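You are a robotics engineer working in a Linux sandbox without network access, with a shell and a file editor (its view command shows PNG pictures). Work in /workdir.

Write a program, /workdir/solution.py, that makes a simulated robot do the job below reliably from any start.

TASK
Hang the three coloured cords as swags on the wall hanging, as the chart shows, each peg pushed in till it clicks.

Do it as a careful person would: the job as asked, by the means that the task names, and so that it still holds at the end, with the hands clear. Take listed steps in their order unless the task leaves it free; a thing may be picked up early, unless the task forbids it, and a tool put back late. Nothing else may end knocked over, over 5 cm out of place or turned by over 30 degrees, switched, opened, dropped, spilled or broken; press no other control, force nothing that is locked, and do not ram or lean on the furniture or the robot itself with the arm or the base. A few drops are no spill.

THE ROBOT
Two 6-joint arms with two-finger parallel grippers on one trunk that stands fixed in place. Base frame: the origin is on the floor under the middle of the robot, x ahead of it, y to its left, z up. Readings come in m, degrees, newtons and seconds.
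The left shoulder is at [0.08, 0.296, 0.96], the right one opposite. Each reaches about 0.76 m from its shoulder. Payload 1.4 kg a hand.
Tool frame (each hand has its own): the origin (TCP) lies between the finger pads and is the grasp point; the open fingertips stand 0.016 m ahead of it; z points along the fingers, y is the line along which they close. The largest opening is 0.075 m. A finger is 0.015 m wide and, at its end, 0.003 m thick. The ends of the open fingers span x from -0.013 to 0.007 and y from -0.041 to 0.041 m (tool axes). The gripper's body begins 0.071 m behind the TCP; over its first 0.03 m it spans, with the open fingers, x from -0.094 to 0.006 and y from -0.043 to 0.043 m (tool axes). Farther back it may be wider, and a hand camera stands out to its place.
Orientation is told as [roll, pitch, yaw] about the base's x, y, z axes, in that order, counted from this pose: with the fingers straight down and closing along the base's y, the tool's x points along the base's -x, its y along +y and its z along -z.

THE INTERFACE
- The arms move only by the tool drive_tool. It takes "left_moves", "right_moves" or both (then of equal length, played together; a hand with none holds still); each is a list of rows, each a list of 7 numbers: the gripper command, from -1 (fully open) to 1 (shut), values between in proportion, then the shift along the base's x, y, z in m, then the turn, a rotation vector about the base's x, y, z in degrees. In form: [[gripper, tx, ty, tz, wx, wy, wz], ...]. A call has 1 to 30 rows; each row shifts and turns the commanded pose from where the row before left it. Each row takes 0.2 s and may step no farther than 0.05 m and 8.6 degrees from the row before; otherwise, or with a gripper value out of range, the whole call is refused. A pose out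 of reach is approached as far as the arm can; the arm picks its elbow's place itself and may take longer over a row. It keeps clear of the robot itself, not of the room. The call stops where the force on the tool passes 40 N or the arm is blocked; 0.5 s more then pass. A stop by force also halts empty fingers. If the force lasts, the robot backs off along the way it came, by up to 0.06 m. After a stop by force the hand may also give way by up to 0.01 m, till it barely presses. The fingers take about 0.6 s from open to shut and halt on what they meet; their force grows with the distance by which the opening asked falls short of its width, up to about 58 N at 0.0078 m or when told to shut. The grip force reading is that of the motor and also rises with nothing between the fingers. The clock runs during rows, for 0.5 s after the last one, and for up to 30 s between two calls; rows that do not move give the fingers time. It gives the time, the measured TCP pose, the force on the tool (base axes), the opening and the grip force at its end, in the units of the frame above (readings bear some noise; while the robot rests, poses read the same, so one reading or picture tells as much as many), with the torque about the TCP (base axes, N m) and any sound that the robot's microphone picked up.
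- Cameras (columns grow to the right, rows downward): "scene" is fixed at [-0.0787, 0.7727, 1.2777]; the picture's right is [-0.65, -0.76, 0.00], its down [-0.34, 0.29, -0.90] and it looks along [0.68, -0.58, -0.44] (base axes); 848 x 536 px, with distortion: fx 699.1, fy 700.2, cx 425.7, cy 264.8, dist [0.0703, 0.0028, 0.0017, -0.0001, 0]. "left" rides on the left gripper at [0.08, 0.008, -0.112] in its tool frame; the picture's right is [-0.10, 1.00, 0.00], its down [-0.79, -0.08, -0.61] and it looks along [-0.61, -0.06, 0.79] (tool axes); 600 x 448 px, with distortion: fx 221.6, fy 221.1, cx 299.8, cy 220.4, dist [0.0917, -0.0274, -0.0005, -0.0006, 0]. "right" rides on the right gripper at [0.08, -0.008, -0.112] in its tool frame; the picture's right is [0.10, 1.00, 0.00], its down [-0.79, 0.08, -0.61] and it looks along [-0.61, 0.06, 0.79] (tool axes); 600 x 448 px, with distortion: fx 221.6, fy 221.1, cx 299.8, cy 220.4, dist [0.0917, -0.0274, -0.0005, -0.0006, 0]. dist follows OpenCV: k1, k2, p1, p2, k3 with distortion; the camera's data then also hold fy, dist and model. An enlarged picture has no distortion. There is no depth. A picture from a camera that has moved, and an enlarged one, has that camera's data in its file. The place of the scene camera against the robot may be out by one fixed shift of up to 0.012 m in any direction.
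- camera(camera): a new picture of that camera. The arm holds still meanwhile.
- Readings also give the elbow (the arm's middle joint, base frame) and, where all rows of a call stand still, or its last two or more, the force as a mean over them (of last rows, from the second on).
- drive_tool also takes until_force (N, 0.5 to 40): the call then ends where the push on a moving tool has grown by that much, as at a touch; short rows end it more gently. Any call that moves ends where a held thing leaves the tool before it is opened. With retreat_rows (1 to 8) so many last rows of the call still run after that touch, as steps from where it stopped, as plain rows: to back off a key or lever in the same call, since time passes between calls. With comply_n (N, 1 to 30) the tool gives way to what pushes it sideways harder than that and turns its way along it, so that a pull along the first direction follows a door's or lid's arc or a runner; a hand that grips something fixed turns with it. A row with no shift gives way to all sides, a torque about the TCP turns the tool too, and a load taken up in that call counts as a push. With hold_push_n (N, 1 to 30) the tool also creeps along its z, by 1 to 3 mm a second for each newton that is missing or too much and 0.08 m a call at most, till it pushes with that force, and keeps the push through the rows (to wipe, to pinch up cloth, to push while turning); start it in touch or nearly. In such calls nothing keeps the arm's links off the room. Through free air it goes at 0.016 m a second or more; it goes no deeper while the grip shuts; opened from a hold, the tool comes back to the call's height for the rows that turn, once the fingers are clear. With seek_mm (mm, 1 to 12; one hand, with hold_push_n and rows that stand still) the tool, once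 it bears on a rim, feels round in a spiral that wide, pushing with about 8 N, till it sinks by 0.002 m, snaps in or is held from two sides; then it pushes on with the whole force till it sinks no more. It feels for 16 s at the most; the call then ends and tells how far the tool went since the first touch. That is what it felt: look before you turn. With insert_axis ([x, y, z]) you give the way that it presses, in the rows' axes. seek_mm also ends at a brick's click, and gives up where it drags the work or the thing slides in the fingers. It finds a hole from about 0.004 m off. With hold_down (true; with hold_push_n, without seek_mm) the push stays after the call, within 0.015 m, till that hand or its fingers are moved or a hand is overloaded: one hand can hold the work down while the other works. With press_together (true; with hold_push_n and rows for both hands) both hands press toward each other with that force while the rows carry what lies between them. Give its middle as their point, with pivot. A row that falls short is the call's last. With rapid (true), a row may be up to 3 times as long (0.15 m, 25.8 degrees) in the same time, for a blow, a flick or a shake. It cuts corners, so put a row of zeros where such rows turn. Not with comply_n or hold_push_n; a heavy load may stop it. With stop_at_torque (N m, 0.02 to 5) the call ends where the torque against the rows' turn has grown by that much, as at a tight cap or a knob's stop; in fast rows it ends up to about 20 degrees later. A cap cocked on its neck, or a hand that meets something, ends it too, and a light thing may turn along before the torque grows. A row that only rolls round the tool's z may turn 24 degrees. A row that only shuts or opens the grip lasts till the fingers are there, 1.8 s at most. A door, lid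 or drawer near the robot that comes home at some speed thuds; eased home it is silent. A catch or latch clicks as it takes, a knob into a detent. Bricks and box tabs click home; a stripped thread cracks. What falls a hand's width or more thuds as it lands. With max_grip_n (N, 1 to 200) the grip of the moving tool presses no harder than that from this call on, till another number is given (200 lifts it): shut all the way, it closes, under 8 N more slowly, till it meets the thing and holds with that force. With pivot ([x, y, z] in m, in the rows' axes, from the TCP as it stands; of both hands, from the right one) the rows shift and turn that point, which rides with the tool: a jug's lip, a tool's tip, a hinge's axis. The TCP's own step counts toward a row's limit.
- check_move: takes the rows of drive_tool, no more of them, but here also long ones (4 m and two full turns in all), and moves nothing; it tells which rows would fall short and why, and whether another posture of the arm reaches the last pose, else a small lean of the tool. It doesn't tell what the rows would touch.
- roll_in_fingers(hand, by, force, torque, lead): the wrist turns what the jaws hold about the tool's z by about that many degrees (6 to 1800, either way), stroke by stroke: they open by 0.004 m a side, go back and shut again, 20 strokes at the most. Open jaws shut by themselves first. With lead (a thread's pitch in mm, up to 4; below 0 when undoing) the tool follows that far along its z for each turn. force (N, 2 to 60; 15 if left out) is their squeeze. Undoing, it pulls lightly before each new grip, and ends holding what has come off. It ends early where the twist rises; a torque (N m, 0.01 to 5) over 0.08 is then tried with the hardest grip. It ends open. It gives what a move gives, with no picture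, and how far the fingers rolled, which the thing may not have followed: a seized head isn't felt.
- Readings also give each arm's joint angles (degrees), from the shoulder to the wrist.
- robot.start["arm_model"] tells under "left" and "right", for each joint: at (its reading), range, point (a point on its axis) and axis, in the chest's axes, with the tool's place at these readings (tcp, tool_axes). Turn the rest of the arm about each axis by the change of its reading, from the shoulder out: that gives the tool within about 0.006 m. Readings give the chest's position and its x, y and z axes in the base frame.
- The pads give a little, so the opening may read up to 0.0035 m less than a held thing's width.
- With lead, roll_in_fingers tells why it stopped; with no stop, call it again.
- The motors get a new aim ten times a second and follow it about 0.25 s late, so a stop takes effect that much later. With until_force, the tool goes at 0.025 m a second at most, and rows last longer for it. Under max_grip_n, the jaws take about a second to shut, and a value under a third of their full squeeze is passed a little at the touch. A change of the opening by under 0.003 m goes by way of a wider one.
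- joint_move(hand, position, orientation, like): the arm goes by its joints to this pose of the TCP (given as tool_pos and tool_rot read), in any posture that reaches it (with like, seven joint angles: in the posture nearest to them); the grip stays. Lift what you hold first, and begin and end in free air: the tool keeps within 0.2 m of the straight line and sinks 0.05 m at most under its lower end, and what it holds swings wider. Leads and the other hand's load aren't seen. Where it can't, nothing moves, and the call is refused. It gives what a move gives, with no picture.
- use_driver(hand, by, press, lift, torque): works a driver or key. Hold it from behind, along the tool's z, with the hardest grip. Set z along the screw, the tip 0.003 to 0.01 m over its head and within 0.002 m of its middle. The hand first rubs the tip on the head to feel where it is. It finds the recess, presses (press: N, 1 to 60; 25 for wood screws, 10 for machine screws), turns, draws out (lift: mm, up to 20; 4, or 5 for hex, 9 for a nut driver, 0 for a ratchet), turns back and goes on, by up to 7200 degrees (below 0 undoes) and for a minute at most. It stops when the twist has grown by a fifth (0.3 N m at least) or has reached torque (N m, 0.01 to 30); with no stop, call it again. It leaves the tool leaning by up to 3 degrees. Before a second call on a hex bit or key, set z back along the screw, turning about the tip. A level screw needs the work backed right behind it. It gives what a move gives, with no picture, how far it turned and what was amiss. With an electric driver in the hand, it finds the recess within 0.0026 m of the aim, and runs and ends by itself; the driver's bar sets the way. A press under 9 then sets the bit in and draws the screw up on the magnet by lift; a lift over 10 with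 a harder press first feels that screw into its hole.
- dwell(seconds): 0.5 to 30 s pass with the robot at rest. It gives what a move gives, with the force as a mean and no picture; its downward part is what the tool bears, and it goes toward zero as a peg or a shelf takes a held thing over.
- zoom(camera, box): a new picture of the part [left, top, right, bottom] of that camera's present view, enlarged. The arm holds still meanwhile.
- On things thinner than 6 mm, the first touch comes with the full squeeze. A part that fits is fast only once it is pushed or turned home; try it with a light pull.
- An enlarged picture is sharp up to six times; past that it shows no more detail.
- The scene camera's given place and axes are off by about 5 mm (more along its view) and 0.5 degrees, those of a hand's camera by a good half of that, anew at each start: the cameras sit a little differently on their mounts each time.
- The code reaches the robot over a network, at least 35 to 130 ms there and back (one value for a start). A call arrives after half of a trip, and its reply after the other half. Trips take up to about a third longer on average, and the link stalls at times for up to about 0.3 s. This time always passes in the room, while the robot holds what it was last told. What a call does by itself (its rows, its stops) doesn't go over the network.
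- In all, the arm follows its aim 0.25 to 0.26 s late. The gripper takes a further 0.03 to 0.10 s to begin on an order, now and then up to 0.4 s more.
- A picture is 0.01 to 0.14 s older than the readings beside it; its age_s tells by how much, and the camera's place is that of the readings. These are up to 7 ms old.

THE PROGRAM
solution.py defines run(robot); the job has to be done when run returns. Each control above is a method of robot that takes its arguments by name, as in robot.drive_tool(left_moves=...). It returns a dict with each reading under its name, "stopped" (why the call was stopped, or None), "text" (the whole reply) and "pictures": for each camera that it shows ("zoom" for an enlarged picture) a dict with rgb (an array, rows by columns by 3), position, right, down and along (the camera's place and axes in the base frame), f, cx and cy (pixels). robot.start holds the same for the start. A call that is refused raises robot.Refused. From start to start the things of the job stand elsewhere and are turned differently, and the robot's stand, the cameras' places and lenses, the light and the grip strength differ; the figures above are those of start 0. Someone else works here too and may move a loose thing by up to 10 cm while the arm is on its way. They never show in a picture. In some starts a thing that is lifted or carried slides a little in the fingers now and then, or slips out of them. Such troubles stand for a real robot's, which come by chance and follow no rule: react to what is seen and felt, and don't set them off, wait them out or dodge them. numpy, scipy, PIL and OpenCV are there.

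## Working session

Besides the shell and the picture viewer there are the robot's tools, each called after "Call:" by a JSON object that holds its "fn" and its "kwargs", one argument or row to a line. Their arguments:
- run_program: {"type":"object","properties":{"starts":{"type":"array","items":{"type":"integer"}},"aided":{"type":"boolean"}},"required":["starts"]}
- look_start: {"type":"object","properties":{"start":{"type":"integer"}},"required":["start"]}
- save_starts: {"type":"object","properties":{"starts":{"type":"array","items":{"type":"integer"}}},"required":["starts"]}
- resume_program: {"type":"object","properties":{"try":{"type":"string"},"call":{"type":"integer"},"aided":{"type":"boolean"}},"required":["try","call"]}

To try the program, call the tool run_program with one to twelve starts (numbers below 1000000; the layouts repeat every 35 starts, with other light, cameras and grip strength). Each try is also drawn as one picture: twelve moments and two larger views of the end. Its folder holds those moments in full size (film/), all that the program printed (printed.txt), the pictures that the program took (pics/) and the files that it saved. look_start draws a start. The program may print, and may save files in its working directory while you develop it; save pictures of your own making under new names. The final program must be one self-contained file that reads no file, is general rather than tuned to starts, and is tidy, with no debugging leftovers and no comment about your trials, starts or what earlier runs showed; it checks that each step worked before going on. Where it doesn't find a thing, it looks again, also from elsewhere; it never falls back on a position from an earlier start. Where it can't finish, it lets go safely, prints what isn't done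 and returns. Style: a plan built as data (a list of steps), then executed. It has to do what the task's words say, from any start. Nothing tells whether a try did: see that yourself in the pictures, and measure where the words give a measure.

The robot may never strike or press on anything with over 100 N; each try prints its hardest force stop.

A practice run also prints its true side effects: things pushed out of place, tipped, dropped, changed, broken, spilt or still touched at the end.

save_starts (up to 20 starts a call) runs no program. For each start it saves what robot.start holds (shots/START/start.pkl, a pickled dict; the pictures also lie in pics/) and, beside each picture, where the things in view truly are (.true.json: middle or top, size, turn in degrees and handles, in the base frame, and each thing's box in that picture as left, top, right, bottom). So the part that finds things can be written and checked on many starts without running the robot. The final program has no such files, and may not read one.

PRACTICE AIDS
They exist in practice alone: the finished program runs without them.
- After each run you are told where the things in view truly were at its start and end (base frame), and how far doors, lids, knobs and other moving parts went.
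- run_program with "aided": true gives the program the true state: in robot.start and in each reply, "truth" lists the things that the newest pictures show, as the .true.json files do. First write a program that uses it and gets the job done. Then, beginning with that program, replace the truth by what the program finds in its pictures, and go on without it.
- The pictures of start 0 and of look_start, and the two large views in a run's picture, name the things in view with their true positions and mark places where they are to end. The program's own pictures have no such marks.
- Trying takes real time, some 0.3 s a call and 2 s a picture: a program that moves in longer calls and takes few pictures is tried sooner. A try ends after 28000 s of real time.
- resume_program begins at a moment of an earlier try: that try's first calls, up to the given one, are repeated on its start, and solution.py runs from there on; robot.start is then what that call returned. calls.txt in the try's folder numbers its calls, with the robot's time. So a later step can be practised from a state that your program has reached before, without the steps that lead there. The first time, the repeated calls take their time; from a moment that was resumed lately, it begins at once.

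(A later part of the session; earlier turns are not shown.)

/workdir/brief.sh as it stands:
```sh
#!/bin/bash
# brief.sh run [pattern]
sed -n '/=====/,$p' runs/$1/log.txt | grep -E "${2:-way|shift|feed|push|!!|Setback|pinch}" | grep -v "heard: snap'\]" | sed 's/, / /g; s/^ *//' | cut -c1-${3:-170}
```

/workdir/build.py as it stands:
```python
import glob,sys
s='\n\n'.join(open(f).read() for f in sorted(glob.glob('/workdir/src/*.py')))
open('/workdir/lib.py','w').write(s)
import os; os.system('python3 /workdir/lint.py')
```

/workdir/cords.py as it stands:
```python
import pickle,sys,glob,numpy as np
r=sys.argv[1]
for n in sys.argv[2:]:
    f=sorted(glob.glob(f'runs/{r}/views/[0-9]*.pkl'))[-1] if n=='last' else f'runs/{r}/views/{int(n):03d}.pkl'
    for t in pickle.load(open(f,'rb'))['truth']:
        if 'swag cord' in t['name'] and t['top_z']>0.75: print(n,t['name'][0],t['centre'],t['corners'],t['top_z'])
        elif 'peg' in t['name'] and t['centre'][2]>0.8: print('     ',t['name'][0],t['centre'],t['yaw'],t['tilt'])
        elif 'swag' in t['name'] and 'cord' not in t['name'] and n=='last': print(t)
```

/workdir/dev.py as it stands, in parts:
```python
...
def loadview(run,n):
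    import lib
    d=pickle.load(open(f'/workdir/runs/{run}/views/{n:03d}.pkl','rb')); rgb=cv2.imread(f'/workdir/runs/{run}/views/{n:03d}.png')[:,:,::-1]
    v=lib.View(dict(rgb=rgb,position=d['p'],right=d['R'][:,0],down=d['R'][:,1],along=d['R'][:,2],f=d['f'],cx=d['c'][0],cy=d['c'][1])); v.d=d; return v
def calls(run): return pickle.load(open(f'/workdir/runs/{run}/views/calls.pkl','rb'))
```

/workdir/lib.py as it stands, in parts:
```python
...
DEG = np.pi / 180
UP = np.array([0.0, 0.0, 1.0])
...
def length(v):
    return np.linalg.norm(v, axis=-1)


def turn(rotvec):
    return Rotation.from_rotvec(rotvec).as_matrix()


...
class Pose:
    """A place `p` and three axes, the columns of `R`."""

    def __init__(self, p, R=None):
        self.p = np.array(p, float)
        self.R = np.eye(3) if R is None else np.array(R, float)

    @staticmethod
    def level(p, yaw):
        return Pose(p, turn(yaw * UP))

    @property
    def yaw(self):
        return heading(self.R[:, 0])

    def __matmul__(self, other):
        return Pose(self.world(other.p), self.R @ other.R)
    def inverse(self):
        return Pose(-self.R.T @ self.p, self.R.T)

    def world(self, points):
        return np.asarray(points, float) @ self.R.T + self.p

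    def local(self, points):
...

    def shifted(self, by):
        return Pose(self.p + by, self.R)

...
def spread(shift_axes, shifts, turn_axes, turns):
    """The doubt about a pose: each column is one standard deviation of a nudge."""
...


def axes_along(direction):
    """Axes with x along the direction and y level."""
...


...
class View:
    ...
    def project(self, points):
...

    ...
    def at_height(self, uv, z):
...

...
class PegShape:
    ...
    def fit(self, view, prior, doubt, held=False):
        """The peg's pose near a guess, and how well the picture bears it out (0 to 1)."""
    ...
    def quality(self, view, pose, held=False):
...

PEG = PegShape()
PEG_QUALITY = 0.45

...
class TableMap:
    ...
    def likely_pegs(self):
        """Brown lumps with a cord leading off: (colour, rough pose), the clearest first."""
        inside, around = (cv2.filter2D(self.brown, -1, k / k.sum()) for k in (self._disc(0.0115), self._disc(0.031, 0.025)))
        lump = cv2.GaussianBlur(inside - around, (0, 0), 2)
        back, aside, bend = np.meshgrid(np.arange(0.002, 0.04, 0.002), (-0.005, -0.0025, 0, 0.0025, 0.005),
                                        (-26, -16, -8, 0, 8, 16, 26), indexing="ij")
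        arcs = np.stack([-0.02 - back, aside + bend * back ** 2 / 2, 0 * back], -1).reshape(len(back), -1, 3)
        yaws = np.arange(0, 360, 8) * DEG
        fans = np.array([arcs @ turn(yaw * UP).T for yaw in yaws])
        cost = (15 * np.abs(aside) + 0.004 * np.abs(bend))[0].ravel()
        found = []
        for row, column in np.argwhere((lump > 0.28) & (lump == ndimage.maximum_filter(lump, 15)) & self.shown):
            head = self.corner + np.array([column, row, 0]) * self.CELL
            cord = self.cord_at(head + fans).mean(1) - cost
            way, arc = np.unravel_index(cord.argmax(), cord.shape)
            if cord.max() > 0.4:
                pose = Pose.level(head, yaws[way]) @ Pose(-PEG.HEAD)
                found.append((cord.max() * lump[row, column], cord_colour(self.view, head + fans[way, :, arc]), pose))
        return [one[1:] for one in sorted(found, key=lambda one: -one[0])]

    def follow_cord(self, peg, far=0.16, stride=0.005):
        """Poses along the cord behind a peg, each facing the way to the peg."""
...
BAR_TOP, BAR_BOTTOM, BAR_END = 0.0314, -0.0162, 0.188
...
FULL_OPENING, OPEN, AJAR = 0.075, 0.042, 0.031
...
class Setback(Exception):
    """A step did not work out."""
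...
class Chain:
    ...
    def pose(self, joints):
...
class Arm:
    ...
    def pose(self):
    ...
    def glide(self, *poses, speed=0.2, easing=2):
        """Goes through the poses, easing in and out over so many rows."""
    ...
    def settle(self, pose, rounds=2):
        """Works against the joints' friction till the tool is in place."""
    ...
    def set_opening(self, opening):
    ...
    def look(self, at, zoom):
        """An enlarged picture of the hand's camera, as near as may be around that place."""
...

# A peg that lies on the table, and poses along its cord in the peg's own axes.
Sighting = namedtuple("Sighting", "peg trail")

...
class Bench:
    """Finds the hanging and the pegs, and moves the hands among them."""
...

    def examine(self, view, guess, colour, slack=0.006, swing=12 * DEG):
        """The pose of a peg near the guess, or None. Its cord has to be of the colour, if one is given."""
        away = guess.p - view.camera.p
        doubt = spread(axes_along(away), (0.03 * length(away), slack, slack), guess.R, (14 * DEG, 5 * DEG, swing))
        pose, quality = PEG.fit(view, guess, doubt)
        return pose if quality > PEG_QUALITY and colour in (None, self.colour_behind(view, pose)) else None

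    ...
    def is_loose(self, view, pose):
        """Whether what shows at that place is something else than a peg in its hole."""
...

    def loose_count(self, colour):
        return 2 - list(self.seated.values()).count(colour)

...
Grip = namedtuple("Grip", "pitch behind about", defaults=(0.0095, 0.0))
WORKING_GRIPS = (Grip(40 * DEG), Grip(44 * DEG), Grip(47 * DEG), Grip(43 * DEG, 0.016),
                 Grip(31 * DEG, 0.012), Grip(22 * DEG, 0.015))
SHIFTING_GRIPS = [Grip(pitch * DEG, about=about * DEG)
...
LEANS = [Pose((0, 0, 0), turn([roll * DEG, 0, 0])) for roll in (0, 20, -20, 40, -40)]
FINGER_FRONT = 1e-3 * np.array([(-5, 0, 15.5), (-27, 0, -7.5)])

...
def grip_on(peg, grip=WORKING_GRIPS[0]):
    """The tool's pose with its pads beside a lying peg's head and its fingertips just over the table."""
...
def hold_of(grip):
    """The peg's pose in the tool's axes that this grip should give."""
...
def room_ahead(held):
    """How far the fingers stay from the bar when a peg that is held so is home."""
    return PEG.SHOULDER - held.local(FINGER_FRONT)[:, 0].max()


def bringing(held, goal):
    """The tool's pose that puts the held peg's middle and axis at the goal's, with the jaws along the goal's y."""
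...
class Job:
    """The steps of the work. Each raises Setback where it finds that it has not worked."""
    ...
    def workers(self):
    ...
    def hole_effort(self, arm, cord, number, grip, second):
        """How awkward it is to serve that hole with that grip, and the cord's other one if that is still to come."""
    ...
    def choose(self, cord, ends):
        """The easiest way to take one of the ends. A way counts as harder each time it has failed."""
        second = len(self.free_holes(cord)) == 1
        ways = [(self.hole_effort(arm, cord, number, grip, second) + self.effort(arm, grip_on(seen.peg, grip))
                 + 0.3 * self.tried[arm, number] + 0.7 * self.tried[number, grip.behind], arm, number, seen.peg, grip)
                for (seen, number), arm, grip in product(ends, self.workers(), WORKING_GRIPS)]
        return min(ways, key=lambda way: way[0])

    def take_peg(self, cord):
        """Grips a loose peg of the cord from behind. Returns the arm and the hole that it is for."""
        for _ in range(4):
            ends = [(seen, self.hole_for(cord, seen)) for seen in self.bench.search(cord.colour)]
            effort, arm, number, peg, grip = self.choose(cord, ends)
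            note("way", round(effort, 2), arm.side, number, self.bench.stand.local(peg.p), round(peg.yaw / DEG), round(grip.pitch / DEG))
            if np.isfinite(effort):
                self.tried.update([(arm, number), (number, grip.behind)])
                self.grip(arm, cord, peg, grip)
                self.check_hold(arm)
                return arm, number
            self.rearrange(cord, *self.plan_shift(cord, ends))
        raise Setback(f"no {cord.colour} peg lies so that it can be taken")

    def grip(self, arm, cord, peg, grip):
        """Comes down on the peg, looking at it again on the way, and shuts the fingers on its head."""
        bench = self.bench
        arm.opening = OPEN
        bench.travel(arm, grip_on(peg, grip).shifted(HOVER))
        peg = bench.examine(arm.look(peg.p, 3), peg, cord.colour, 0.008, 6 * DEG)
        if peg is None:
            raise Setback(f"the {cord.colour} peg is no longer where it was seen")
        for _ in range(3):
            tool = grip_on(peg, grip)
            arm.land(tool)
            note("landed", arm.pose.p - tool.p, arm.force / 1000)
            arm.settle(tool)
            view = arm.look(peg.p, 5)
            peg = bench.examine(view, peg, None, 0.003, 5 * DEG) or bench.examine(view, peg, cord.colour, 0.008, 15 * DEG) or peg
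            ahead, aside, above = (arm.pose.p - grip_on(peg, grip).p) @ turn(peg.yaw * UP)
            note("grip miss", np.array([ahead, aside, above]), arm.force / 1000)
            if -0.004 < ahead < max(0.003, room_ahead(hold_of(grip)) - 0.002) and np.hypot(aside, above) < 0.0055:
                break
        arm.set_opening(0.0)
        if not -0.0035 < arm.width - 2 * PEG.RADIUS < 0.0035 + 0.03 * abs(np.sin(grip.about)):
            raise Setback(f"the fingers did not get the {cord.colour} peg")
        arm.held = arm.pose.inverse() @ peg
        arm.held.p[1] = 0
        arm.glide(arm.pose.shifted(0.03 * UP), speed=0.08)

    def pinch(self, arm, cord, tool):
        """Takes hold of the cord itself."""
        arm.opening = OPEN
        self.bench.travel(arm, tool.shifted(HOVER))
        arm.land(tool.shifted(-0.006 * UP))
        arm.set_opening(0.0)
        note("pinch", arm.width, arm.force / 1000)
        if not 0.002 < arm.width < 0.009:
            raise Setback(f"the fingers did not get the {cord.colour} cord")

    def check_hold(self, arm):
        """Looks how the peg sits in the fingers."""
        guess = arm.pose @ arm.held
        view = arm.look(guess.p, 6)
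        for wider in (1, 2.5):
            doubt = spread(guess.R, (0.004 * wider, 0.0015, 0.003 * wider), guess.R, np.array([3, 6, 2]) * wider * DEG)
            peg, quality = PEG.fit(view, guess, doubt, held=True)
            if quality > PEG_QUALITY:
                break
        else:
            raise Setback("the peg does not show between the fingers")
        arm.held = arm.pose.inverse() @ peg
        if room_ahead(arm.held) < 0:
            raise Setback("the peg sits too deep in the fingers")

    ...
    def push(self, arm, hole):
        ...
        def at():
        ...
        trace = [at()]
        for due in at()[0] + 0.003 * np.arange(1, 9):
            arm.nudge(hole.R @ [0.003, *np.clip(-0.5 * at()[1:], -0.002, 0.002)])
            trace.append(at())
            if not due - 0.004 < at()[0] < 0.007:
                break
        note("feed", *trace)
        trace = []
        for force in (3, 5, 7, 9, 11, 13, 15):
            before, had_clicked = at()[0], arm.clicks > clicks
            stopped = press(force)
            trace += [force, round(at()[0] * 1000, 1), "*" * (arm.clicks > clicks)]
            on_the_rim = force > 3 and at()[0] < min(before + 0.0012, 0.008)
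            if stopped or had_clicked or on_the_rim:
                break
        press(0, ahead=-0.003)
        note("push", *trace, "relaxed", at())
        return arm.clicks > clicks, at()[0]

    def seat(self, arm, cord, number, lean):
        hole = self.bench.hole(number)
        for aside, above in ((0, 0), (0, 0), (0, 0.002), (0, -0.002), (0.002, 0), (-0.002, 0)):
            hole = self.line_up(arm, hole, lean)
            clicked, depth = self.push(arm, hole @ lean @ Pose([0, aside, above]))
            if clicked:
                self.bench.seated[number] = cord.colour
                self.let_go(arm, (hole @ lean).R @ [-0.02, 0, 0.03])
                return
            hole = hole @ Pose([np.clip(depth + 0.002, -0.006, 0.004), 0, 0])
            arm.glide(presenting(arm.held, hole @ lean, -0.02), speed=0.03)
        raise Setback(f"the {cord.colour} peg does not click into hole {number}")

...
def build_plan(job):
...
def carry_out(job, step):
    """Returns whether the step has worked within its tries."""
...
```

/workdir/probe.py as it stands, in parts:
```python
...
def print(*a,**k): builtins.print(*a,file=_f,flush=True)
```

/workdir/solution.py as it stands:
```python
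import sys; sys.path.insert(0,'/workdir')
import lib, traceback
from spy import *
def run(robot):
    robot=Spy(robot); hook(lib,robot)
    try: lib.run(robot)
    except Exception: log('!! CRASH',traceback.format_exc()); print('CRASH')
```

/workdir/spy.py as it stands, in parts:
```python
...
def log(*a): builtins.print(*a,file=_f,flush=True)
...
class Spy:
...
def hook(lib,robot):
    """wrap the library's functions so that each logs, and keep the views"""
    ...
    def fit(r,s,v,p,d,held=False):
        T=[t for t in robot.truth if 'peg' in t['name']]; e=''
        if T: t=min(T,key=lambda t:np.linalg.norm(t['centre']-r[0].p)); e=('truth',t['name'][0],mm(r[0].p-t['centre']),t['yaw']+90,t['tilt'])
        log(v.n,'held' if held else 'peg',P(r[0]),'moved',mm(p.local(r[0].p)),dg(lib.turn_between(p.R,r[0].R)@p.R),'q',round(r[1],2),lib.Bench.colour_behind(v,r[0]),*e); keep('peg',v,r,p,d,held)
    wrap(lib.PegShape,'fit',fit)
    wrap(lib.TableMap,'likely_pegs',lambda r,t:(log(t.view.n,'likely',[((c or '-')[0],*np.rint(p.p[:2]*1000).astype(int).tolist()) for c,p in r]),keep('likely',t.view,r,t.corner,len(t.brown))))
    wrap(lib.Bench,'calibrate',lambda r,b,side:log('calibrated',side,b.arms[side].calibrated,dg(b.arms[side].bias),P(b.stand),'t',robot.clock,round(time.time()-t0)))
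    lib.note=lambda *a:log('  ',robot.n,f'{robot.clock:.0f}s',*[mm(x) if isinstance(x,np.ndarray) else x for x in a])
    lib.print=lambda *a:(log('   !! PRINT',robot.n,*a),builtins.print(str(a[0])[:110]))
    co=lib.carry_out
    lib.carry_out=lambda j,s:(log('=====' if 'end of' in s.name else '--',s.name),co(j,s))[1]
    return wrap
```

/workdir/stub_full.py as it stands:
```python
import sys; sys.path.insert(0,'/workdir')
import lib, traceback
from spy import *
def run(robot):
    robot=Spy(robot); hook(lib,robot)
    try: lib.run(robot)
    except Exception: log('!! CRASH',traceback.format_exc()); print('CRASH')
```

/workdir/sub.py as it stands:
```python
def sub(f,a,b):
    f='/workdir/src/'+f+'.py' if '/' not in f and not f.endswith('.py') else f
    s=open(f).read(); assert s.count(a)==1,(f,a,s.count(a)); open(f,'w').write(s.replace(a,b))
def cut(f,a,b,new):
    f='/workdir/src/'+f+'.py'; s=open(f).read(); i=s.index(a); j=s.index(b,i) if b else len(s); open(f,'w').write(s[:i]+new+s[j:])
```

```bash
cd /workdir && python3 - <<'EOF'
import pickle
for r,ns in (('020_start75',(107,167,172,184,189)),('022_start120',(120,185,190))):
  for n in ns:
    for t in pickle.load(open(f'runs/{r}/views/{n:03d}.pkl','rb'))['truth']:
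        if t['name']=='green swag cord': print(n,t['centre'],t['corners'],t['top_z'])
        if t['name']=='green cord peg' and t['centre'][2]<0.8: print('    peg',t['centre'],t['yaw']+90,t['tilt'])
EOF
ls runs/020_start75/film runs/014_start5/film | tr '\n' ' '
```

```text
107 [0.57, -0.127, 0.735] [[0.581, -0.097, 0.729], [0.549, -0.159, 0.729], [0.559, -0.17, 0.73], [0.61, -0.104, 0.73]] 0.754
    peg [0.629, -0.118, 0.73] -38.0 90
    peg [0.577, -0.184, 0.73] -38.0 90
167 [0.393, -0.068, 0.79] [[0.363, -0.044, 0.74], [0.365, -0.058, 0.747], [0.434, -0.094, 0.824], [0.434, -0.094, 0.824]] 0.824
    peg [0.363, -0.023, 0.732] 108.0 69
172 [0.392, -0.078, 0.769] [[0.367, -0.053, 0.73], [0.37, -0.087, 0.754], [0.434, -0.094, 0.824], [0.434, -0.094, 0.824]] 0.824
    peg [0.37, -0.03, 0.73] 82.0 90
184 [0.398, -0.072, 0.785] [[0.405, -0.046, 0.788], [0.372, -0.056, 0.737], [0.385, -0.084, 0.769], [0.434, -0.094, 0.824]] 0.824
    peg [0.367, -0.034, 0.731] 115.0 75
189 [0.394, -0.086, 0.773] [[0.434, -0.094, 0.824], [0.373, -0.066, 0.73], [0.378, -0.101, 0.755], [0.434, -0.094, 0.824]] 0.824
    peg [0.377, -0.043, 0.73] 80.0 90
120 [0.552, -0.275, 0.728] [[0.56, -0.228, 0.73], [0.542, -0.24, 0.727], [0.555, -0.303, 0.727], [0.577, -0.306, 0.73]] 0.734
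    peg [0.583, -0.223, 0.73] 13.0 90
    peg [0.599, -0.298, 0.73] 20.0 90
185 [0.407, -0.177, 0.79] [[0.426, -0.156, 0.799], [0.384, -0.16, 0.741], [0.391, -0.187, 0.775], [0.434, -0.194, 0.824]] 0.824
    peg [0.392, -0.14, 0.732] 102.0 68
190 [0.421, -0.185, 0.777] [[0.432, -0.162, 0.784], [0.396, -0.165, 0.731], [0.414, -0.196, 0.755], [0.434, -0.194, 0.825]] 0.825
    peg [0.394, -0.142, 0.731] 96.0 90
runs/014_start5/film: 00_0s.png 01_25s.png 02_69s.png 03_92s.png 04_132s.png 05_164s.png 06_232s.png 07_290s.png 08_405s.png 09_506s.png 10_658s.png 11_701s.png  runs/020_start75/film: 00_0s.png 01_27s.png 02_69s.png 03_93s.png 04_119s.png 05_151s.png 06_213s.png 07_268s.png 08_332s.png 09_412s.png 10_573s.png 11_667s.png 
```

```bash
cd /workdir && cat > /tmp/e.py <<'EOF'
import sys; sys.path.insert(0,'/workdir')
from sub import *
sub('h_bench','''    @staticmethod
    def colour_behind(''','''    def examine_all_round(self, view, guess, colour):
        """The same for a peg whose cord is kinked, so that it may point any way and stand on its pin."""
        ways = (turn(yaw * DEG * UP) @ turn([0, dip * DEG, 0]) for yaw, dip in product(range(0, 360, 40), (0, 20)))
        found = (self.examine(view, guess @ Pose(PEG.HEAD, axes) @ Pose(-PEG.HEAD), colour, 0.009) for axes in ways)
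        return max(filter(None, found), key=lambda peg: PEG.quality(view, peg), default=None)

    @staticmethod
    def colour_behind(''')
cut('h_bench','''        found = []
        for guess in [guess for hue''','''    def loose_count''','''        guesses = [guess for hue, guess in likely if hue == colour][:4]
        views, pegs = [], []
        for guess in guesses:
            if len(pegs) < self.loose_count(colour):
                views.append(arm.look(guess.p, 6))
                peg = self.examine(views[-1], guess, colour)
                if peg and PEG.quality(views[-1], peg) < 0.6:
                    peg = self.examine_all_round(views[-1], guess, colour)
                if peg and all(length(peg.p - other.p) > 0.015 for other in pegs):
                    pegs.append(peg)
        kinked = filter(None, (self.examine_all_round(view, guess, colour) for view, guess in zip(views[:2], guesses)))
        return [self.sighting(table, peg, at[2]) for peg in pegs or islice(kinked, 1) if self.is_loose(table.view, peg)]

    @staticmethod
    def sighting(table, peg, height):
        mapped = Pose.level(table.view.at_height(table.view.project(peg.p), height), peg.yaw)
        trail = [mapped.inverse() @ spot for spot in table.follow_cord(mapped)]
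        return Sighting(Pose.level(peg.p, peg.yaw), trail, -np.arcsin(peg.R[2, 0]))

''')
sub('h_bench','''# A peg that lies on the table, and poses along its cord in the peg's own axes.
Sighting = namedtuple("Sighting", "peg trail")''','''# A peg that lies on the table, poses along its cord in the peg's own axes, and how far its pin points down.
Sighting = namedtuple("Sighting", "peg trail dip")''')
sub('i_job','''        if room_ahead(arm.held) < 0:''','''        if room_ahead(arm.held) < -0.009:''')
sub('i_job','''        for force in (3, 5, 7, 9, 11, 13, 15):''','''        for force in (3, 5, 7, 9, 11, 13, 15) if room_ahead(arm.held) > -0.001 else (3, 5):''')
sub('i_job','''force > 3 and at()[0] < min(before + 0.0012, 0.008)''','''force > 5 and at()[0] < min(before + 0.0012, 0.005)''')
sub('i_job','''            hole = hole @ Pose([np.clip(depth + 0.002, -0.006, 0.004), 0, 0])
''','''            if room_ahead(arm.held) < 0.002 and depth > 0.003:
                self.grip_further_back(arm)
            else:
                hole = hole @ Pose([np.clip(depth + 0.002, -0.006, 0.003), 0, 0])
''')
sub('i_job','''    def seat(self''','''    def grip_further_back(self, arm):
        """Leaves the peg to the hole that its pin is started in, and takes a hold with room to push it home."""
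        peg = arm.pose @ arm.held
        tool = arm.pose.shifted((room_ahead(arm.held) - 0.006) * peg.R[:, 0])
        arm.set_opening(AJAR)
        arm.glide(tool, speed=0.02)
        arm.settle(tool)
        self.shut_on(arm, peg)
        self.check_hold(arm)

    def seat(self''')
cut('i_job','''        arm.set_opening(0.0)
        if not -0.0035 <''','''    def pinch''','''        self.shut_on(arm, peg, 0.03 * abs(np.sin(grip.about)))
        arm.glide(arm.pose.shifted(0.03 * UP), speed=0.08)

    @staticmethod
    def shut_on(arm, peg, leeway=0.0):
        arm.held = None
        arm.set_opening(0.0)
        if not -0.0035 < arm.width - 2 * PEG.RADIUS < 0.0035 + leeway:
            raise Setback("the fingers did not get the peg")
        arm.held = arm.pose.inverse() @ peg
        arm.held.p[1] = 0

''')
EOF
python3 /tmp/e.py && python3 build.py
python3 - <<'EOF'
s=open('/workdir/spy.py').read()
s=s.replace("""    lib.carry_out=lambda j,s:(log('=====' if 'end of' in s.name else '--',s.name),co(j,s))[1]
""","""    def dump(j,s):
        class P_(pickle.Pickler):
            def persistent_id(self,o): return 'robot' if o is robot else None
        if 'end of' in s.name or 'check' in s.name:
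            with open(f'state_{robot.n}.pkl','wb') as f: P_(f).dump((j.bench,s.name))
    lib.carry_out=lambda j,s:(log('=====' if 'end of' in s.name else '--',s.name,robot.n),dump(j,s),co(j,s))[2]
""")
open('/workdir/spy.py','w').write(s)
open('/workdir/stub_resume.py','w').write('''import sys; sys.path.insert(0,'/workdir')
import lib, traceback
from spy import *
STATE,STEPS='@STATE@',@STEPS@
def run(robot):
    robot=Spy(robot); hook(lib,robot)
    class U(pickle.Unpickler):
        def persistent_load(self,i): return robot
    try:
        bench,name=U(open('/workdir/runs/'+STATE,'rb')).load()
        B=lib.Bench; lib.Bench=lambda r:bench; job=lib.Job(robot); lib.Bench=B
        plan=lib.build_plan(job); i=[s.name for s in plan].index(name)
        for s in plan[i:i+STEPS]: print(s.name,lib.carry_out(job,s))
    except Exception: log('!! CRASH',traceback.format_exc()); print('CRASH')
''')
open('/workdir/res.sh','w').write('#!/bin/bash\nsed "s#@STATE@#$1/state_$2.pkl#; s#@STEPS@#${3:-1}#" /workdir/stub_resume.py > /workdir/solution.py\n')
EOF
chmod +x res.sh
cat > /tmp/t.py <<'EOF'
import sys,time; sys.path.insert(0,'/workdir')
from dev import *; import lib
B=lib.Bench.__new__(lib.Bench)
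for run,ns in (('022_start373',(215,216,219,220,224,228,229)),('022_start120',(172,173,178,181,182,183)),('020_start75',(165,182,199))):
    for k,n,a in calls(run):
        if k=='peg' and n in ns:
            v=loadview(run,n); t=time.time(); r=B.examine_all_round(v,a[1],None)
            T=min([t for t in v.d['truth'] if 'peg' in t['name']] or [None],key=lambda t:t and np.linalg.norm(t['centre']-a[1].p))
            print(run,n,round(a[0][1],2),'->',r and (r.p.round(3),round(r.yaw/lib.DEG),round(np.degrees(np.arcsin(r.R[2,0]))),round(lib.PEG.quality(v,r),2),B.colour_behind(v,r)),T and (T['centre'],T['yaw']+90,T['tilt']),round(time.time()-t,1))
EOF
python3 /tmp/t.py
```

```text
022_start373 215 0.21 -> (array([ 0.338, -0.055,  0.727]), 22, 0, 0.74, 'yellow') ([0.354, -0.045, 0.73], 25.0, 90) 2.9
022_start373 216 0.16 -> None ([0.457, -0.15, 0.825], 0.0, 90) 2.7
022_start373 219 0.22 -> (array([ 0.34 , -0.056,  0.726]), 22, 0, 0.79, 'yellow') ([0.354, -0.045, 0.73], 25.0, 90) 2.6
022_start373 220 0.34 -> None ([0.457, -0.15, 0.825], 0.0, 90) 2.7
022_start373 224 0.23 -> None ([0.457, -0.018, 0.825], 0.0, 90) 2.5
022_start373 228 0.28 -> None ([0.457, -0.15, 0.825], 0.0, 90) 2.7
022_start373 229 0.26 -> None ([0.457, -0.062, 0.825], 0.0, 90) 2.6
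022_start120 172 0.24 -> None ([0.391, -0.139, 0.732], 110.0, 64) 2.6
022_start120 173 0.37 -> None ([0.391, -0.139, 0.732], 110.0, 64) 2.5
022_start120 178 0.78 -> (array([ 0.384, -0.129,  0.727]), 68, -25, 0.79, 'green') ([0.391, -0.139, 0.732], 110.0, 64) 2.7
022_start120 181 0.32 -> None ([0.391, -0.139, 0.732], 110.0, 64) 2.6
022_start120 182 0.29 -> None ([0.391, -0.139, 0.732], 110.0, 64) 2.5
022_start120 183 0.32 -> None ([0.391, -0.139, 0.732], 110.0, 64) 2.4
020_start75 165 0.48 -> (array([ 0.369, -0.027,  0.727]), 89, -23, 0.79, 'green') ([0.362, -0.022, 0.732], 109.0, 66) 2.4
020_start75 182 0.52 -> (array([ 0.374, -0.038,  0.726]), 101, -22, 0.74, 'green') ([0.367, -0.032, 0.732], 123.0, 67) 2.8
020_start75 199 0.47 -> (array([ 0.382, -0.047,  0.728]), 94, -24, 0.77, 'green') ([0.376, -0.041, 0.732], 128.0, 65) 2.6
```

```bash
cd /workdir && cat > /tmp/e.py <<'EOF'
import sys; sys.path.insert(0,'/workdir')
from sub import *
sub('h_bench','''        return Sighting(Pose.level(peg.p, peg.yaw), trail, -np.arcsin(peg.R[2, 0]))
''','''        dip = -np.arcsin(peg.R[2, 0])
        return Sighting(Pose.level(peg.p, peg.yaw), trail, dip * (dip > 10 * DEG))
''')
cut('i_job','''        ways = [(self.hole_effort(arm, cord, number, grip, second) +''','''    def take_peg''','''        ways = []
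        for (seen, number), arm, hold in product(ends, self.workers(), WORKING_GRIPS):
            grip = hold._replace(pitch=hold.pitch - seen.dip)
            effort = self.hole_effort(arm, cord, number, hold, second) + self.effort(arm, grip_on(seen.peg, grip))
            # A cord that holds its peg's rear up rises behind it, where only upright fingers miss it.
            effort += 12 * seen.dip * max(0, grip.pitch)
            effort += 0.3 * self.tried[arm, number] + 0.7 * self.tried[number, grip.behind]
            ways.append((effort, arm, number, seen.peg @ Pose((0, 0, 0), turn([0, seen.dip, 0])), grip))
        return min(ways, key=lambda way: way[0])

''')
EOF
python3 /tmp/e.py && python3 build.py; cp stub_full.py solution.py
```

```text
(no output)
```

Call:
{"fn": "run_program", "kwargs": {
  "starts": [75,373],
  "aided": true
}}

```text
start 75: the program ran to its end; ended at 1124 s after 774 calls; force stops 0; side effects: none; picture: runs/023_start75/film.png
truly, at the start (base frame, m): orange swag cord middle [0.362, 0.387, 0.725]; orange cord peg middle [0.444, 0.381, 0.73], turned -125.0 degrees; orange cord peg middle [0.395, 0.312, 0.73], turned -125.0 degrees; green swag cord middle [0.57, -0.127, 0.735]; green cord peg middle [0.629, -0.118, 0.73], turned -128.0 degrees; yellow swag cord middle [0.418, -0.323, 0.724]; yellow cord peg middle [0.471, -0.225, 0.73], turned -66.0 degrees; yellow cord peg middle [0.526, -0.349, 0.73], turned -66.0 degrees; brown kit mailer left front ear middle [0.373, -0.616, 0.721], turned to -0.0 degrees (shut 90.0, open 0.0); brown kit mailer left inner wall middle [0.455, -0.543, 0.721], turned to 0.0 degrees (shut 90.0, open 0.0); brown kit mailer left wall top middle [0.455, -0.575, 0.721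], turned to 0.0 degrees (shut 90.0, open 0.0); brown kit mailer left outer wall middle [0.455, -0.607, 0.721], turned to -0.0 degrees (shut 90.0, open 0.0); bead tin middle [0.535, -0.46, 0.73], turned -90.0 degrees; brown kit mailer front wall middle [0.372, -0.73, 0.721], turned to 0.0 degrees (shut 90.0, open 0.0); brown kit mailer left back ear middle [0.537, -0.616, 0.721], turned to 0.0 degrees (shut 90.0, open 0.0); brown kit mailer middle [0.455, -0.73, 0.721], turned -90.0 degrees
truly, at the end (base frame, m): orange swag cord middle [0.394, 0.144, 0.815]; orange cord peg middle [0.457, 0.082, 0.825], turned 90.0 degrees; orange cord peg middle [0.457, 0.214, 0.825], turned -90.0 degrees; green swag cord middle [0.395, -0.022, 0.809]; green cord peg middle [0.382, 0.018, 0.741], turned -78.0 degrees; yellow swag cord middle [0.387, 0.061, 0.805]; yellow cord peg middle [0.457, -0.05, 0.825], turned -91.0 degrees; yellow cord peg middle [0.457, 0.17, 0.825], turned 91.0 degrees; brown kit mailer left front ear middle [0.373, -0.616, 0.721], turned to -0.0 degrees (shut 90.0, open 0.0); brown kit mailer left inner wall middle [0.455, -0.543, 0.721], turned to 0.0 degrees (shut 90.0, open 0.0); brown kit mailer left wall top middle [0.455, -0.575, 0.721], turned to 0.0 degrees (shut 90.0, open 0.0); brown kit mailer left outer wall middle [0.455, -0.607, 0.721], turned to -0.0 degrees (shut 90.0, open 0.0); bead tin middle [0.535, -0.46, 0.73], turned -90.0 degrees; brown kit mailer front wall middle [0.372, -0.73, 0.721], turned to 0.0 degrees (shut 90.0, open 0.0); brown kit mailer left back ear middle [0.537, -0.616, 0.721], turned to 0.0 degrees (shut 90.0, open 0.0)
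truly, parts that move: brown kit mailer left front ear turns from 90 (shut) to 0 (open) degrees: -0 at the start, -0 to -0 on the way, -0 at the end; brown kit mailer left inner wall turns from 90 (shut) to 0 (open) degrees: 0 at the start, 0 to 0 on the way, 0 at the end; brown kit mailer left wall top turns from 90 (shut) to 0 (open) degrees: 0 at the start, 0 to 0 on the way, 0 at the end; brown kit mailer left outer wall turns from 90 (shut) to 0 (open) degrees: -0 at the start, -0 to -0 on the way, -0 at the end; brown kit mailer front wall turns from 90 (shut) to 0 (open) degrees: 0 at the start, 0 to 0 on the way, 0 at the end; brown kit mailer left back ear turns from 90 (shut) to 0 (open) degrees: 0 at the start, 0 to 0 on the way, 0 at the end; brown kit mailer left lid wing turns from 90 (shut) to 0 (open) degrees: 0 at the start, 0 to 0 on the way, 0 at the end
hang the second end of the green cord: the green peg does not click into hole 5
hang the second end of the green cord: the left arm fell short of [ 0.41 -0.05  0.76]
hang the second end of the green cord: the right arm fell short of [ 0.41 -0.05  0.73]
hang the second end of the green cord: the left arm fell short of [ 0.4  -0.05  0.74]
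hang the second end of the green cord: the green peg is no longer where it was seen
hang the second end of the green cord: the right arm fell short of [0.42 0.04 0.81]
check the swags: no green peg lies so that it can be taken
check the swags: the peg does not show between the fingers
Not done: hang the second end of the green cord; check the swags

start 373: the program ran to its end; ended at 418 s after 290 calls; force stops 0; side effects: none; picture: runs/023_start373/film.png
truly, at the start (base frame, m): orange swag cord middle [0.523, 0.273, 0.725]; orange cord peg middle [0.585, 0.326, 0.73], turned -80.0 degrees; orange cord peg middle [0.6, 0.244, 0.73], turned -80.0 degrees; green swag cord middle [0.607, -0.338, 0.725]; green cord peg middle [0.687, -0.323, 0.73], turned -110.0 degrees; green cord peg middle [0.658, -0.402, 0.73], turned -110.0 degrees; yellow swag cord middle [0.469, -0.236, 0.731]; yellow cord peg middle [0.576, -0.196, 0.73], turned -126.0 degrees; yellow cord peg middle [0.495, -0.305, 0.73], turned -126.0 degrees; brown kit mailer left inner wall middle [0.455, -0.643, 0.721], turned to 0.0 degrees (shut 90.0, open 0.0); brown kit mailer left front ear middle [0.373, -0.716, 0.721], turned to -0.0 degrees (shut 90.0, open 0.0); brown kit mailer left wall top middle [0.455, -0.675, 0.721], turned to 0.0 degrees (shut 90.0, open 0.0); bead tin middle [0.535, -0.56, 0.73], turned -90.0 degrees; brown kit mailer left outer wall middle [0.455, -0.707, 0.721], turned to -0.0 degrees (shut 90.0, open 0.0)
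truly, at the end (base frame, m): orange swag cord middle [0.394, 0.05, 0.813]; orange cord peg middle [0.457, 0.114, 0.825], turned -90.0 degrees; orange cord peg middle [0.457, -0.018, 0.825], turned -90.0 degrees; green swag cord middle [0.395, -0.13, 0.811]; green cord peg middle [0.457, -0.062, 0.825], turned -90.0 degrees; green cord peg middle [0.457, -0.194, 0.825], turned -90.0 degrees; yellow swag cord middle [0.399, -0.052, 0.818]; yellow cord peg middle [0.457, 0.07, 0.825], turned -90.0 degrees; yellow cord peg middle [0.457, -0.15, 0.825], turned -90.0 degrees; brown kit mailer left inner wall middle [0.455, -0.643, 0.721], turned to 0.0 degrees (shut 90.0, open 0.0); bead tin middle [0.535, -0.56, 0.73], turned -90.0 degrees; brown kit mailer left wall top middle [0.455, -0.675, 0.721], turned to 0.0 degrees (shut 90.0, open 0.0); brown kit mailer left front ear middle [0.373, -0.716, 0.721], turned to -0.0 degrees (shut 90.0, open 0.0); brown kit mailer left outer wall middle [0.455, -0.707, 0.721], turned to -0.0 degrees (shut 90.0, open 0.0)
truly, parts that move: brown kit mailer left inner wall turns from 90 (shut) to 0 (open) degrees: 0 at the start, 0 to 0 on the way, 0 at the end; brown kit mailer left front ear turns from 90 (shut) to 0 (open) degrees: -0 at the start, -0 to -0 on the way, -0 at the end; brown kit mailer left wall top turns from 90 (shut) to 0 (open) degrees: 0 at the start, 0 to 0 on the way, 0 at the end; brown kit mailer left outer wall turns from 90 (shut) to 0 (open) degrees: -0 at the start, -0 to -0 on the way, -0 at the end; brown kit mailer left lid wing turns from 90 (shut) to 0 (open) degrees: 0 at the start, 0 to 0 on the way, 0 at the end; brown kit mailer left back ear turns from 90 (shut) to 0 (open) degrees: 0 at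 the start, 0 to 0 on the way, 0 at the end
All three swags hang, and every peg has clicked.
```

```bash
cd /workdir && sed -n '/second end of the green/,/does not click/p' runs/023_start75/log.txt | grep -v "likeness\|likely" | grep -v "^16. peg" | sed 's/, / /g' | cut -c1-190 | head -40;  python3 cords.py 023_start75 last | head -12
```

```text
===== hang the second end of the green cord 183
186 peg ([376.5 -25.5 723.2] [96.2 -13.4]) moved [-2.4 -3.8 -4.1] [5.7 12.5 -31.9] q 0.56 green truth g [7.5 -2.5 -8.8] 113.0 68
186 peg ([374.3 -26.3 727.3] [97.7 -11.8]) moved [-1.7 -1.6 0.0] [4.9 11.0 -30.4] q 0.55 green truth g [5.3 -3.3 -4.7] 113.0 68
186 peg ([374.9 -27.4 726.7] [91.8 -20.9]) moved [-3.1 -1.4 0.9] [12.9 0.8 -34.0] q 0.76 green truth g [5.9 -4.4 -5.3] 113.0 68
186 peg ([374.9 -24.6 724.4] [112.7 5.1]) moved [-4.3 -6.4 -2.9] [-0.1 -5.9 -55.1] q 0.33 green truth g [5.9 -1.6 -7.6] 113.0 68
186 peg ([373.6 -29.9 720.7] [175.8 -21.5]) moved [-2.0 -0.9 -5.1] [-18.2 0.5 7.5] q 0.2 None truth g [4.6 -6.9 -11.3] 113.0 68
186 peg ([364.7 -37.5 726.7] [-162.0 -5.0]) moved [6.1 -0.1 -0.6] [-7.6 5.7 -9.6] q 0.24 None truth g [-4.3 -14.5 -5.3] 113.0 68
186 peg ([370.8 -34.9 719.0] [-167.0 -23.9]) moved [1.9 0.5 -5.6] [5.5 3.8 -13.9] q 0.2 None truth g [1.8 -11.9 -13.0] 113.0 68
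186 peg ([376.4 -39.6 729.8] [-77.3 4.7]) moved [0.5 3.1 2.6] [-1.0 -5.3 34.5] q 0.47 yellow truth g [7.4 -16.6 -2.2] 113.0 68
186 peg ([375.8 -40.6 731.0] [-75.3 0.5]) moved [-0.2 3.0 6.5] [34.0 -5.5 41.7] q 0.45 yellow truth g [6.8 -17.6 -1.0] 113.0 68
186 peg ([376.5 -39.5 729.5] [-76.9 4.2]) moved [0.7 -2.2 2.3] [-2.8 -4.1 -5.0] q 0.45 yellow truth g [7.5 -16.5 -2.5] 113.0 68
186 peg ([377.3 -39.8 728.3] [-65.4 -16.7]) moved [0.4 -1.6 3.8] [-2.9 -3.3 6.2] q 0.39 yellow truth g [8.3 -16.8 -3.7] 113.0 68
186 peg ([376.5 -39.3 729.4] [-77.9 5.4]) moved [-2.6 -6.6 2.2] [-4.5 -4.1 -46.0] q 0.44 yellow truth g [7.5 -16.3 -2.6] 113.0 68
186 peg ([376.4 -39.3 729.5] [-67.6 -12.0]) moved [-3.8 -6.6 3.6] [7.7 -7.1 -34.4] q 0.42 None truth g [7.4 -16.3 -2.5] 113.0 68
186 peg ([378.9 -32.2 723.3] [18.1 1.3]) moved [-4.5 -1.1 -4.0] [7.1 -0.7 10.2] q 0.21 None truth g [9.9 -9.2 -8.7] 113.0 68
186 peg ([386.3 -38.7 712.7] [18.1 -18.3]) moved [6.4 -8.5 -10.6] [-10.7 -2.3 9.4] q 0.21 None truth g [17.3 -15.7 -19.3] 113.0 68
186 peg ([375.0 -27.4 726.6] [91.7 -20.8]) moved [-4.8 3.7 -0.6] [-7.8 19.9 43.2] q 0.76 green truth g [6.0 -4.4 -5.4] 113.0 68
186 peg ([375.0 -27.4 726.7] [91.6 -21.0]) moved [-4.8 3.7 0.2] [-15.1 1.0 40.9] q 0.75 green truth g [6.0 -4.4 -5.3] 113.0 68
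186 peg ([374.9 -27.4 726.7] [91.9 -20.7]) moved [-3.0 1.5 -0.5] [-0.4 20.7 3.8] q 0.76 green truth g [5.9 -4.4 -5.3] 113.0 68
186 peg ([374.9 -27.4 726.8] [91.8 -20.9]) moved [-3.1 1.5 0.9] [-1.0 0.9 3.5] q 0.76 green truth g [5.9 -4.4 -5.2] 113.0 68
   186 266s way 1.08 right 5 [-95.6 -80.0 -95.0] 92 1
188 peg ([375.9 -30.6 726.0] [91.2 -21.3]) moved [-2.7 -0.8 -1.8] [0.9 0.5 -0.5] q 0.79 green truth g [6.9 -7.6 -6.0] 113.0 68
   190 277s landed [-2.0 1.3 4.3] [0.4 -0.9 0.7]
192 peg ([376.5 -33.7 725.5] [91.1 -13.1]) moved [-2.8 -0.6 -1.6] [-0.7 -8.2 -0.1] q 0.72 green truth g [7.5 -8.7 -5.5] 105.0 77
   192 278s grip miss [3.5 1.8 0.9] [-0.5 -0.4 0.1]
   194 281s landed [-0.7 -0.0 3.3] [-0.1 0.0 -0.3]
197 peg ([376.7 -34.4 725.7] [91.0 -9.2]) moved [-0.7 -0.2 0.1] [0.8 -3.9 -0.1] q 0.76 green truth g [7.7 -9.4 -5.3] 102.0 80
   197 284s grip miss [-0.1 1.7 -0.0] [0.1 0.4 0.0]
200 held ([373.0 -36.5 752.6] [90.4 -4.4]) moved [-0.4 -0.2 -0.4] [-1.5 -4.9 -0.5] q 0.64 green truth g [7.0 -8.5 -5.4] 97.0 85
204 held ([430.8 32.9 809.9] [-0.0 0.1]) moved [-0.6 0.6 0.8] [1.3 0.2 0.9] q 0.61 green truth g [7.8 -7.1 -5.1] 1.0 91
   205 296s hole [-0.0 0.0 -1.7]
   213 306s feed [-12.9 -2.1 1.0] [-9.6 -0.2 2.6] [-6.7 0.2 0.6] [-3.5 -0.1 -0.1] [-1.0 -0.3 0.3] [0.5 0.4 1.3] [0.3 0.1 1.3]
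   216 310s push 3 1.7  5 4.2  relaxed [-0.3 -0.5 1.7]
220 held ([432.4 32.0 810.8] [-1.7 -0.3]) moved [0.2 -0.2 -0.3] [-1.2 -0.3 -0.4] q 0.63 green truth g [6.4 -6.0 -5.2] -1.0 90
   221 314s hole [-0.0 2.7 -2.2]
   228 323s feed [-13.2 -1.9 0.1] [-10.0 0.2 1.9] [-6.8 -0.1 1.2] [-4.8 0.3 0.4] [-4.6 0.2 0.6] [-4.9 -0.1 0.6]
   231 328s push 3 -1.9  5 2.2  relaxed [-2.8 0.3 2.9]
235 held ([431.3 33.9 809.9] [-1.3 -0.4]) moved [-0.0 0.2 -0.1] [0.6 0.1 0.2] q 0.6 green truth g [7.3 -6.1 -5.1] -1.0 90
   236 332s hole [-0.0 -0.3 0.3]
   244 342s feed [-13.3 -1.7 0.1] [-9.1 0.1 3.1] [-6.4 0.0 0.5] [-3.3 0.2 0.6] [-1.7 -0.4 0.3] [-1.7 -0.7 0.3] [-1.9 -0.6 0.4]
last o [0.393, 0.144, 0.821] [[0.434, 0.214, 0.825], [0.384, 0.18, 0.826], [0.383, 0.097, 0.817], [0.434, 0.082, 0.825]] 0.826
      o [0.457, 0.082, 0.825] 90.0 90
      o [0.457, 0.214, 0.825] -90.0 90
last g [0.412, -0.012, 0.829] [[0.413, 0.033, 0.845], [0.384, 0.038, 0.826], [0.426, -0.093, 0.825], [0.434, -0.093, 0.825]] 0.845
      g [0.422, 0.037, 0.812] -91.0 90
last y [0.385, 0.067, 0.819] [[0.434, 0.17, 0.825], [0.376, 0.147, 0.824], [0.414, -0.043, 0.817], [0.434, -0.05, 0.824]] 0.827
      y [0.457, -0.05, 0.825] -90.0 91
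      y [0.457, 0.17, 0.825] 90.0 90
{'name': 'swag chart', 'centre': [0.742, 0.096, 0.822], 'size': [0.32, 0.158, 0.205], 'yaw': -82.0, 'tilt': 0, 'foot_top_z': [0.72, 0.925]}
```

```bash
cd /workdir && cat > /tmp/e.py <<'EOF'
import sys; sys.path.insert(0,'/workdir')
from sub import *
sub('h_bench','''        dip = -np.arcsin(peg.R[2, 0])
        return Sighting(Pose.level(peg.p, peg.yaw), trail, dip * (dip > 10 * DEG))
''','''        return Sighting(Pose.level(peg.p, peg.yaw), trail)
''')
sub('h_bench','''# A peg that lies on the table, poses along its cord in the peg's own axes, and how far its pin points down.
Sighting = namedtuple("Sighting", "peg trail dip")''','''# A peg that lies on the table, and poses along its cord in the peg's own axes.
Sighting = namedtuple("Sighting", "peg trail")''')
cut('h_bench','''    def examine(self''','''    @staticmethod
    def colour_behind(''','''    def examine(self, view, guess, colour, slack=0.006, yaws=(0,)):
        """The pose of a peg near the guess, or None. Its cord has to be of the colour, if one is given.

        A stiff cord may hold the peg's rear up. `yaws` are turns of the guess to try as well, in degrees.
        """
        away, best = guess.p - view.camera.p, (None, PEG_QUALITY)
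        for yaw, dip in product(yaws, (0, 18)):
            head = Pose(guess.world(PEG.HEAD), turn((guess.yaw + yaw * DEG) * UP) @ turn([0, dip * DEG, 0]))
            doubt = spread(axes_along(away), (0.03 * length(away), slack, slack), head.R, np.array([14, 5, 10]) * DEG)
            best = max(best, PEG.fit(view, head @ Pose(-PEG.HEAD), doubt), key=lambda fit: fit[1])
            if best[1] > CLEAR_QUALITY:
                break
        return best[0] if best[0] and colour in (None, self.colour_behind(view, best[0])) else None

''')
cut('h_bench','''        guesses = [guess for hue''','''    @staticmethod
    def sighting''','''        pegs = []
        for rank, guess in enumerate([guess for hue, guess in likely if hue == colour][:4]):
            if len(pegs) < self.loose_count(colour):
                yaws = sorted(range(-160, 161, 40), key=abs) if rank < 2 else (0,)
                peg = self.examine(arm.look(guess.p, 6), guess, colour, 0.007, yaws)
                if peg and self.is_loose(table.view, peg) and all(length(peg.p - other.p) > 0.015 for other in pegs):
                    pegs.append(peg)
        return [self.sighting(table, peg, at[2]) for peg in pegs]

''')
sub('d_peg','PEG_QUALITY = 0.45','PEG_QUALITY, CLEAR_QUALITY = 0.45, 0.62')
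cut('i_job','''        ways = []
        for (seen, number), arm, hold''','''    def take_peg''','''        ways = [(self.hole_effort(arm, cord, number, grip, second) + self.effort(arm, grip_on(seen.peg, grip))
                 + 0.3 * self.tried[arm, number] + 0.7 * self.tried[number, grip.behind], arm, number, seen.peg, grip)
                for (seen, number), arm, grip in product(ends, self.workers(), WORKING_GRIPS)]
        return min(ways, key=lambda way: way[0])

''')
sub('i_job','peg, cord.colour, 0.008, 6 * DEG)','peg, cord.colour, 0.008, (0, 25, -25))')
sub('i_job','''peg = bench.examine(view, peg, None, 0.003, 5 * DEG) or bench.examine(view, peg, cord.colour, 0.008, 15 * DEG) or peg''',
 '''peg = bench.examine(view, peg, None, 0.003) or bench.examine(view, peg, cord.colour, 0.008, (0, 20, -20)) or peg''')
sub('i_job','''FINGER_FRONT = 1e-3 * np.array([(-5, 0, 15.5), (-27, 0, -7.5)])''','''FINGER_FRONT = 1e-3 * np.linspace((-5, 0, 15.5), (-55, 0, -35), 40)''')
sub('i_job','''    return PEG.SHOULDER - held.local(FINGER_FRONT)[:, 0].max()''','''    front = bringing(held, Pose((0, 0, 0))).world(FINGER_FRONT)
    return PEG.SHOULDER - front[front[:, 2] < BAR_TOP, 0].max(initial=PEG.REAR)''')
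sub('i_job','Grip(31 * DEG, 0.012), Grip(22 * DEG, 0.015))','Grip(31 * DEG, 0.014), Grip(22 * DEG, 0.0175))')
EOF
python3 /tmp/e.py && python3 build.py; python3 -c "
from lib import *
print([round(room_ahead(hold_of(g))*1000,1) for g in WORKING_GRIPS])"; ls runs/023_start75/*.pkl | tr '\n' ' '; ./res.sh 023_start75 183 1
python3 - <<'EOF'
s=open('/workdir/spy.py').read()
s=s.replace("        log(v.n,'held' if held else 'peg',","        (log if held or r[1]>0.4 else lambda *a:0)(v.n,'held' if held else 'peg',")
open('/workdir/spy.py','w').write(s)
EOF
```

```text
[np.float64(6.5), np.float64(8.3), np.float64(8.6), np.float64(14.4), np.float64(6.5), np.float64(4.7)]
runs/023_start75/state_183.pkl runs/023_start75/state_20.pkl runs/023_start75/state_58.pkl runs/023_start75/state_587.pkl runs/023_start75/state_627.pkl runs/023_start75/state_664.pkl runs/023_start75/state_92.pkl 
```

Call:
{"fn": "resume_program", "kwargs": {
  "try": "023_start75",
  "call": 183,
  "aided": true
}}

```text
start 75: the program ran to its end; ended at 505 s after 161 calls; force stops 0; side effects: none; picture: runs/024_start75/film.png
truly, at the start (base frame, m): orange swag cord middle [0.362, 0.387, 0.725]; orange cord peg middle [0.444, 0.381, 0.73], turned -125.0 degrees; orange cord peg middle [0.395, 0.312, 0.73], turned -125.0 degrees; green swag cord middle [0.57, -0.127, 0.735]; green cord peg middle [0.629, -0.118, 0.73], turned -128.0 degrees; yellow swag cord middle [0.418, -0.323, 0.724]; yellow cord peg middle [0.471, -0.225, 0.73], turned -66.0 degrees; yellow cord peg middle [0.526, -0.349, 0.73], turned -66.0 degrees; brown kit mailer left front ear middle [0.373, -0.616, 0.721], turned to -0.0 degrees (shut 90.0, open 0.0); brown kit mailer left inner wall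 middle [0.455, -0.543, 0.721], turned to 0.0 degrees (shut 90.0, open 0.0); brown kit mailer left wall top middle [0.455, -0.575, 0.721], turned to 0.0 degrees (shut 90.0, open 0.0); brown kit mailer left outer wall middle [0.455, -0.607, 0.721], turned to -0.0 degrees (shut 90.0, open 0.0); bead tin middle [0.535, -0.46, 0.73], turned -90.0 degrees; brown kit mailer front wall middle [0.372, -0.73, 0.721], turned to 0.0 degrees (shut 90.0, open 0.0); brown kit mailer left back ear middle [0.537, -0.616, 0.721], turned to 0.0 degrees (shut 90.0, open 0.0); brown kit mailer middle [0.455, -0.73, 0.721], turned -90.0 degrees
truly, at the end (base frame, m): orange swag cord middle [0.393, 0.143, 0.826]; orange cord peg middle [0.457, 0.082, 0.825], turned 90.0 degrees; orange cord peg middle [0.457, 0.214, 0.825], turned -90.0 degrees; green swag cord middle [0.417, -0.026, 0.831]; green cord peg middle [0.457, 0.038, 0.825], turned -116.0 degrees; green cord peg middle [0.457, -0.094, 0.825], turned -90.0 degrees; yellow swag cord middle [0.418, -0.323, 0.724]; yellow cord peg middle [0.471, -0.225, 0.73], turned -66.0 degrees; yellow cord peg middle [0.526, -0.349, 0.73], turned -66.0 degrees; swag chart middle [0.742, 0.096, 0.822], turned -82.0 degrees
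truly, parts that move: brown kit mailer left front ear turns from 90 (shut) to 0 (open) degrees: -0 at the start, -0 to -0 on the way, -0 at the end; brown kit mailer left inner wall turns from 90 (shut) to 0 (open) degrees: 0 at the start, 0 to 0 on the way, 0 at the end; brown kit mailer left wall top turns from 90 (shut) to 0 (open) degrees: 0 at the start, 0 to 0 on the way, 0 at the end; brown kit mailer left outer wall turns from 90 (shut) to 0 (open) degrees: -0 at the start, -0 to -0 on the way, -0 at the end; brown kit mailer front wall turns from 90 (shut) to 0 (open) degrees: 0 at the start, 0 to 0 on the way, 0 at the end; brown kit mailer left back ear turns from 90 (shut) to 0 (open) degrees: 0 at the start, 0 to 0 on the way, 0 at the end; brown kit mailer left lid wing turns from 90 (shut) to 0 (open) degrees: 0 at the start, 0 to 0 on the way, 0 at the end
hang the second end of the green cord: the peg sits too deep in the fingers
hang the second end of the green cord: the fingers did not get the peg
hang the second end of the green cord: the fingers did not get the peg
hang the second end of the green cord: the peg does not show between the fingers
hang the second end of the green cord True
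```

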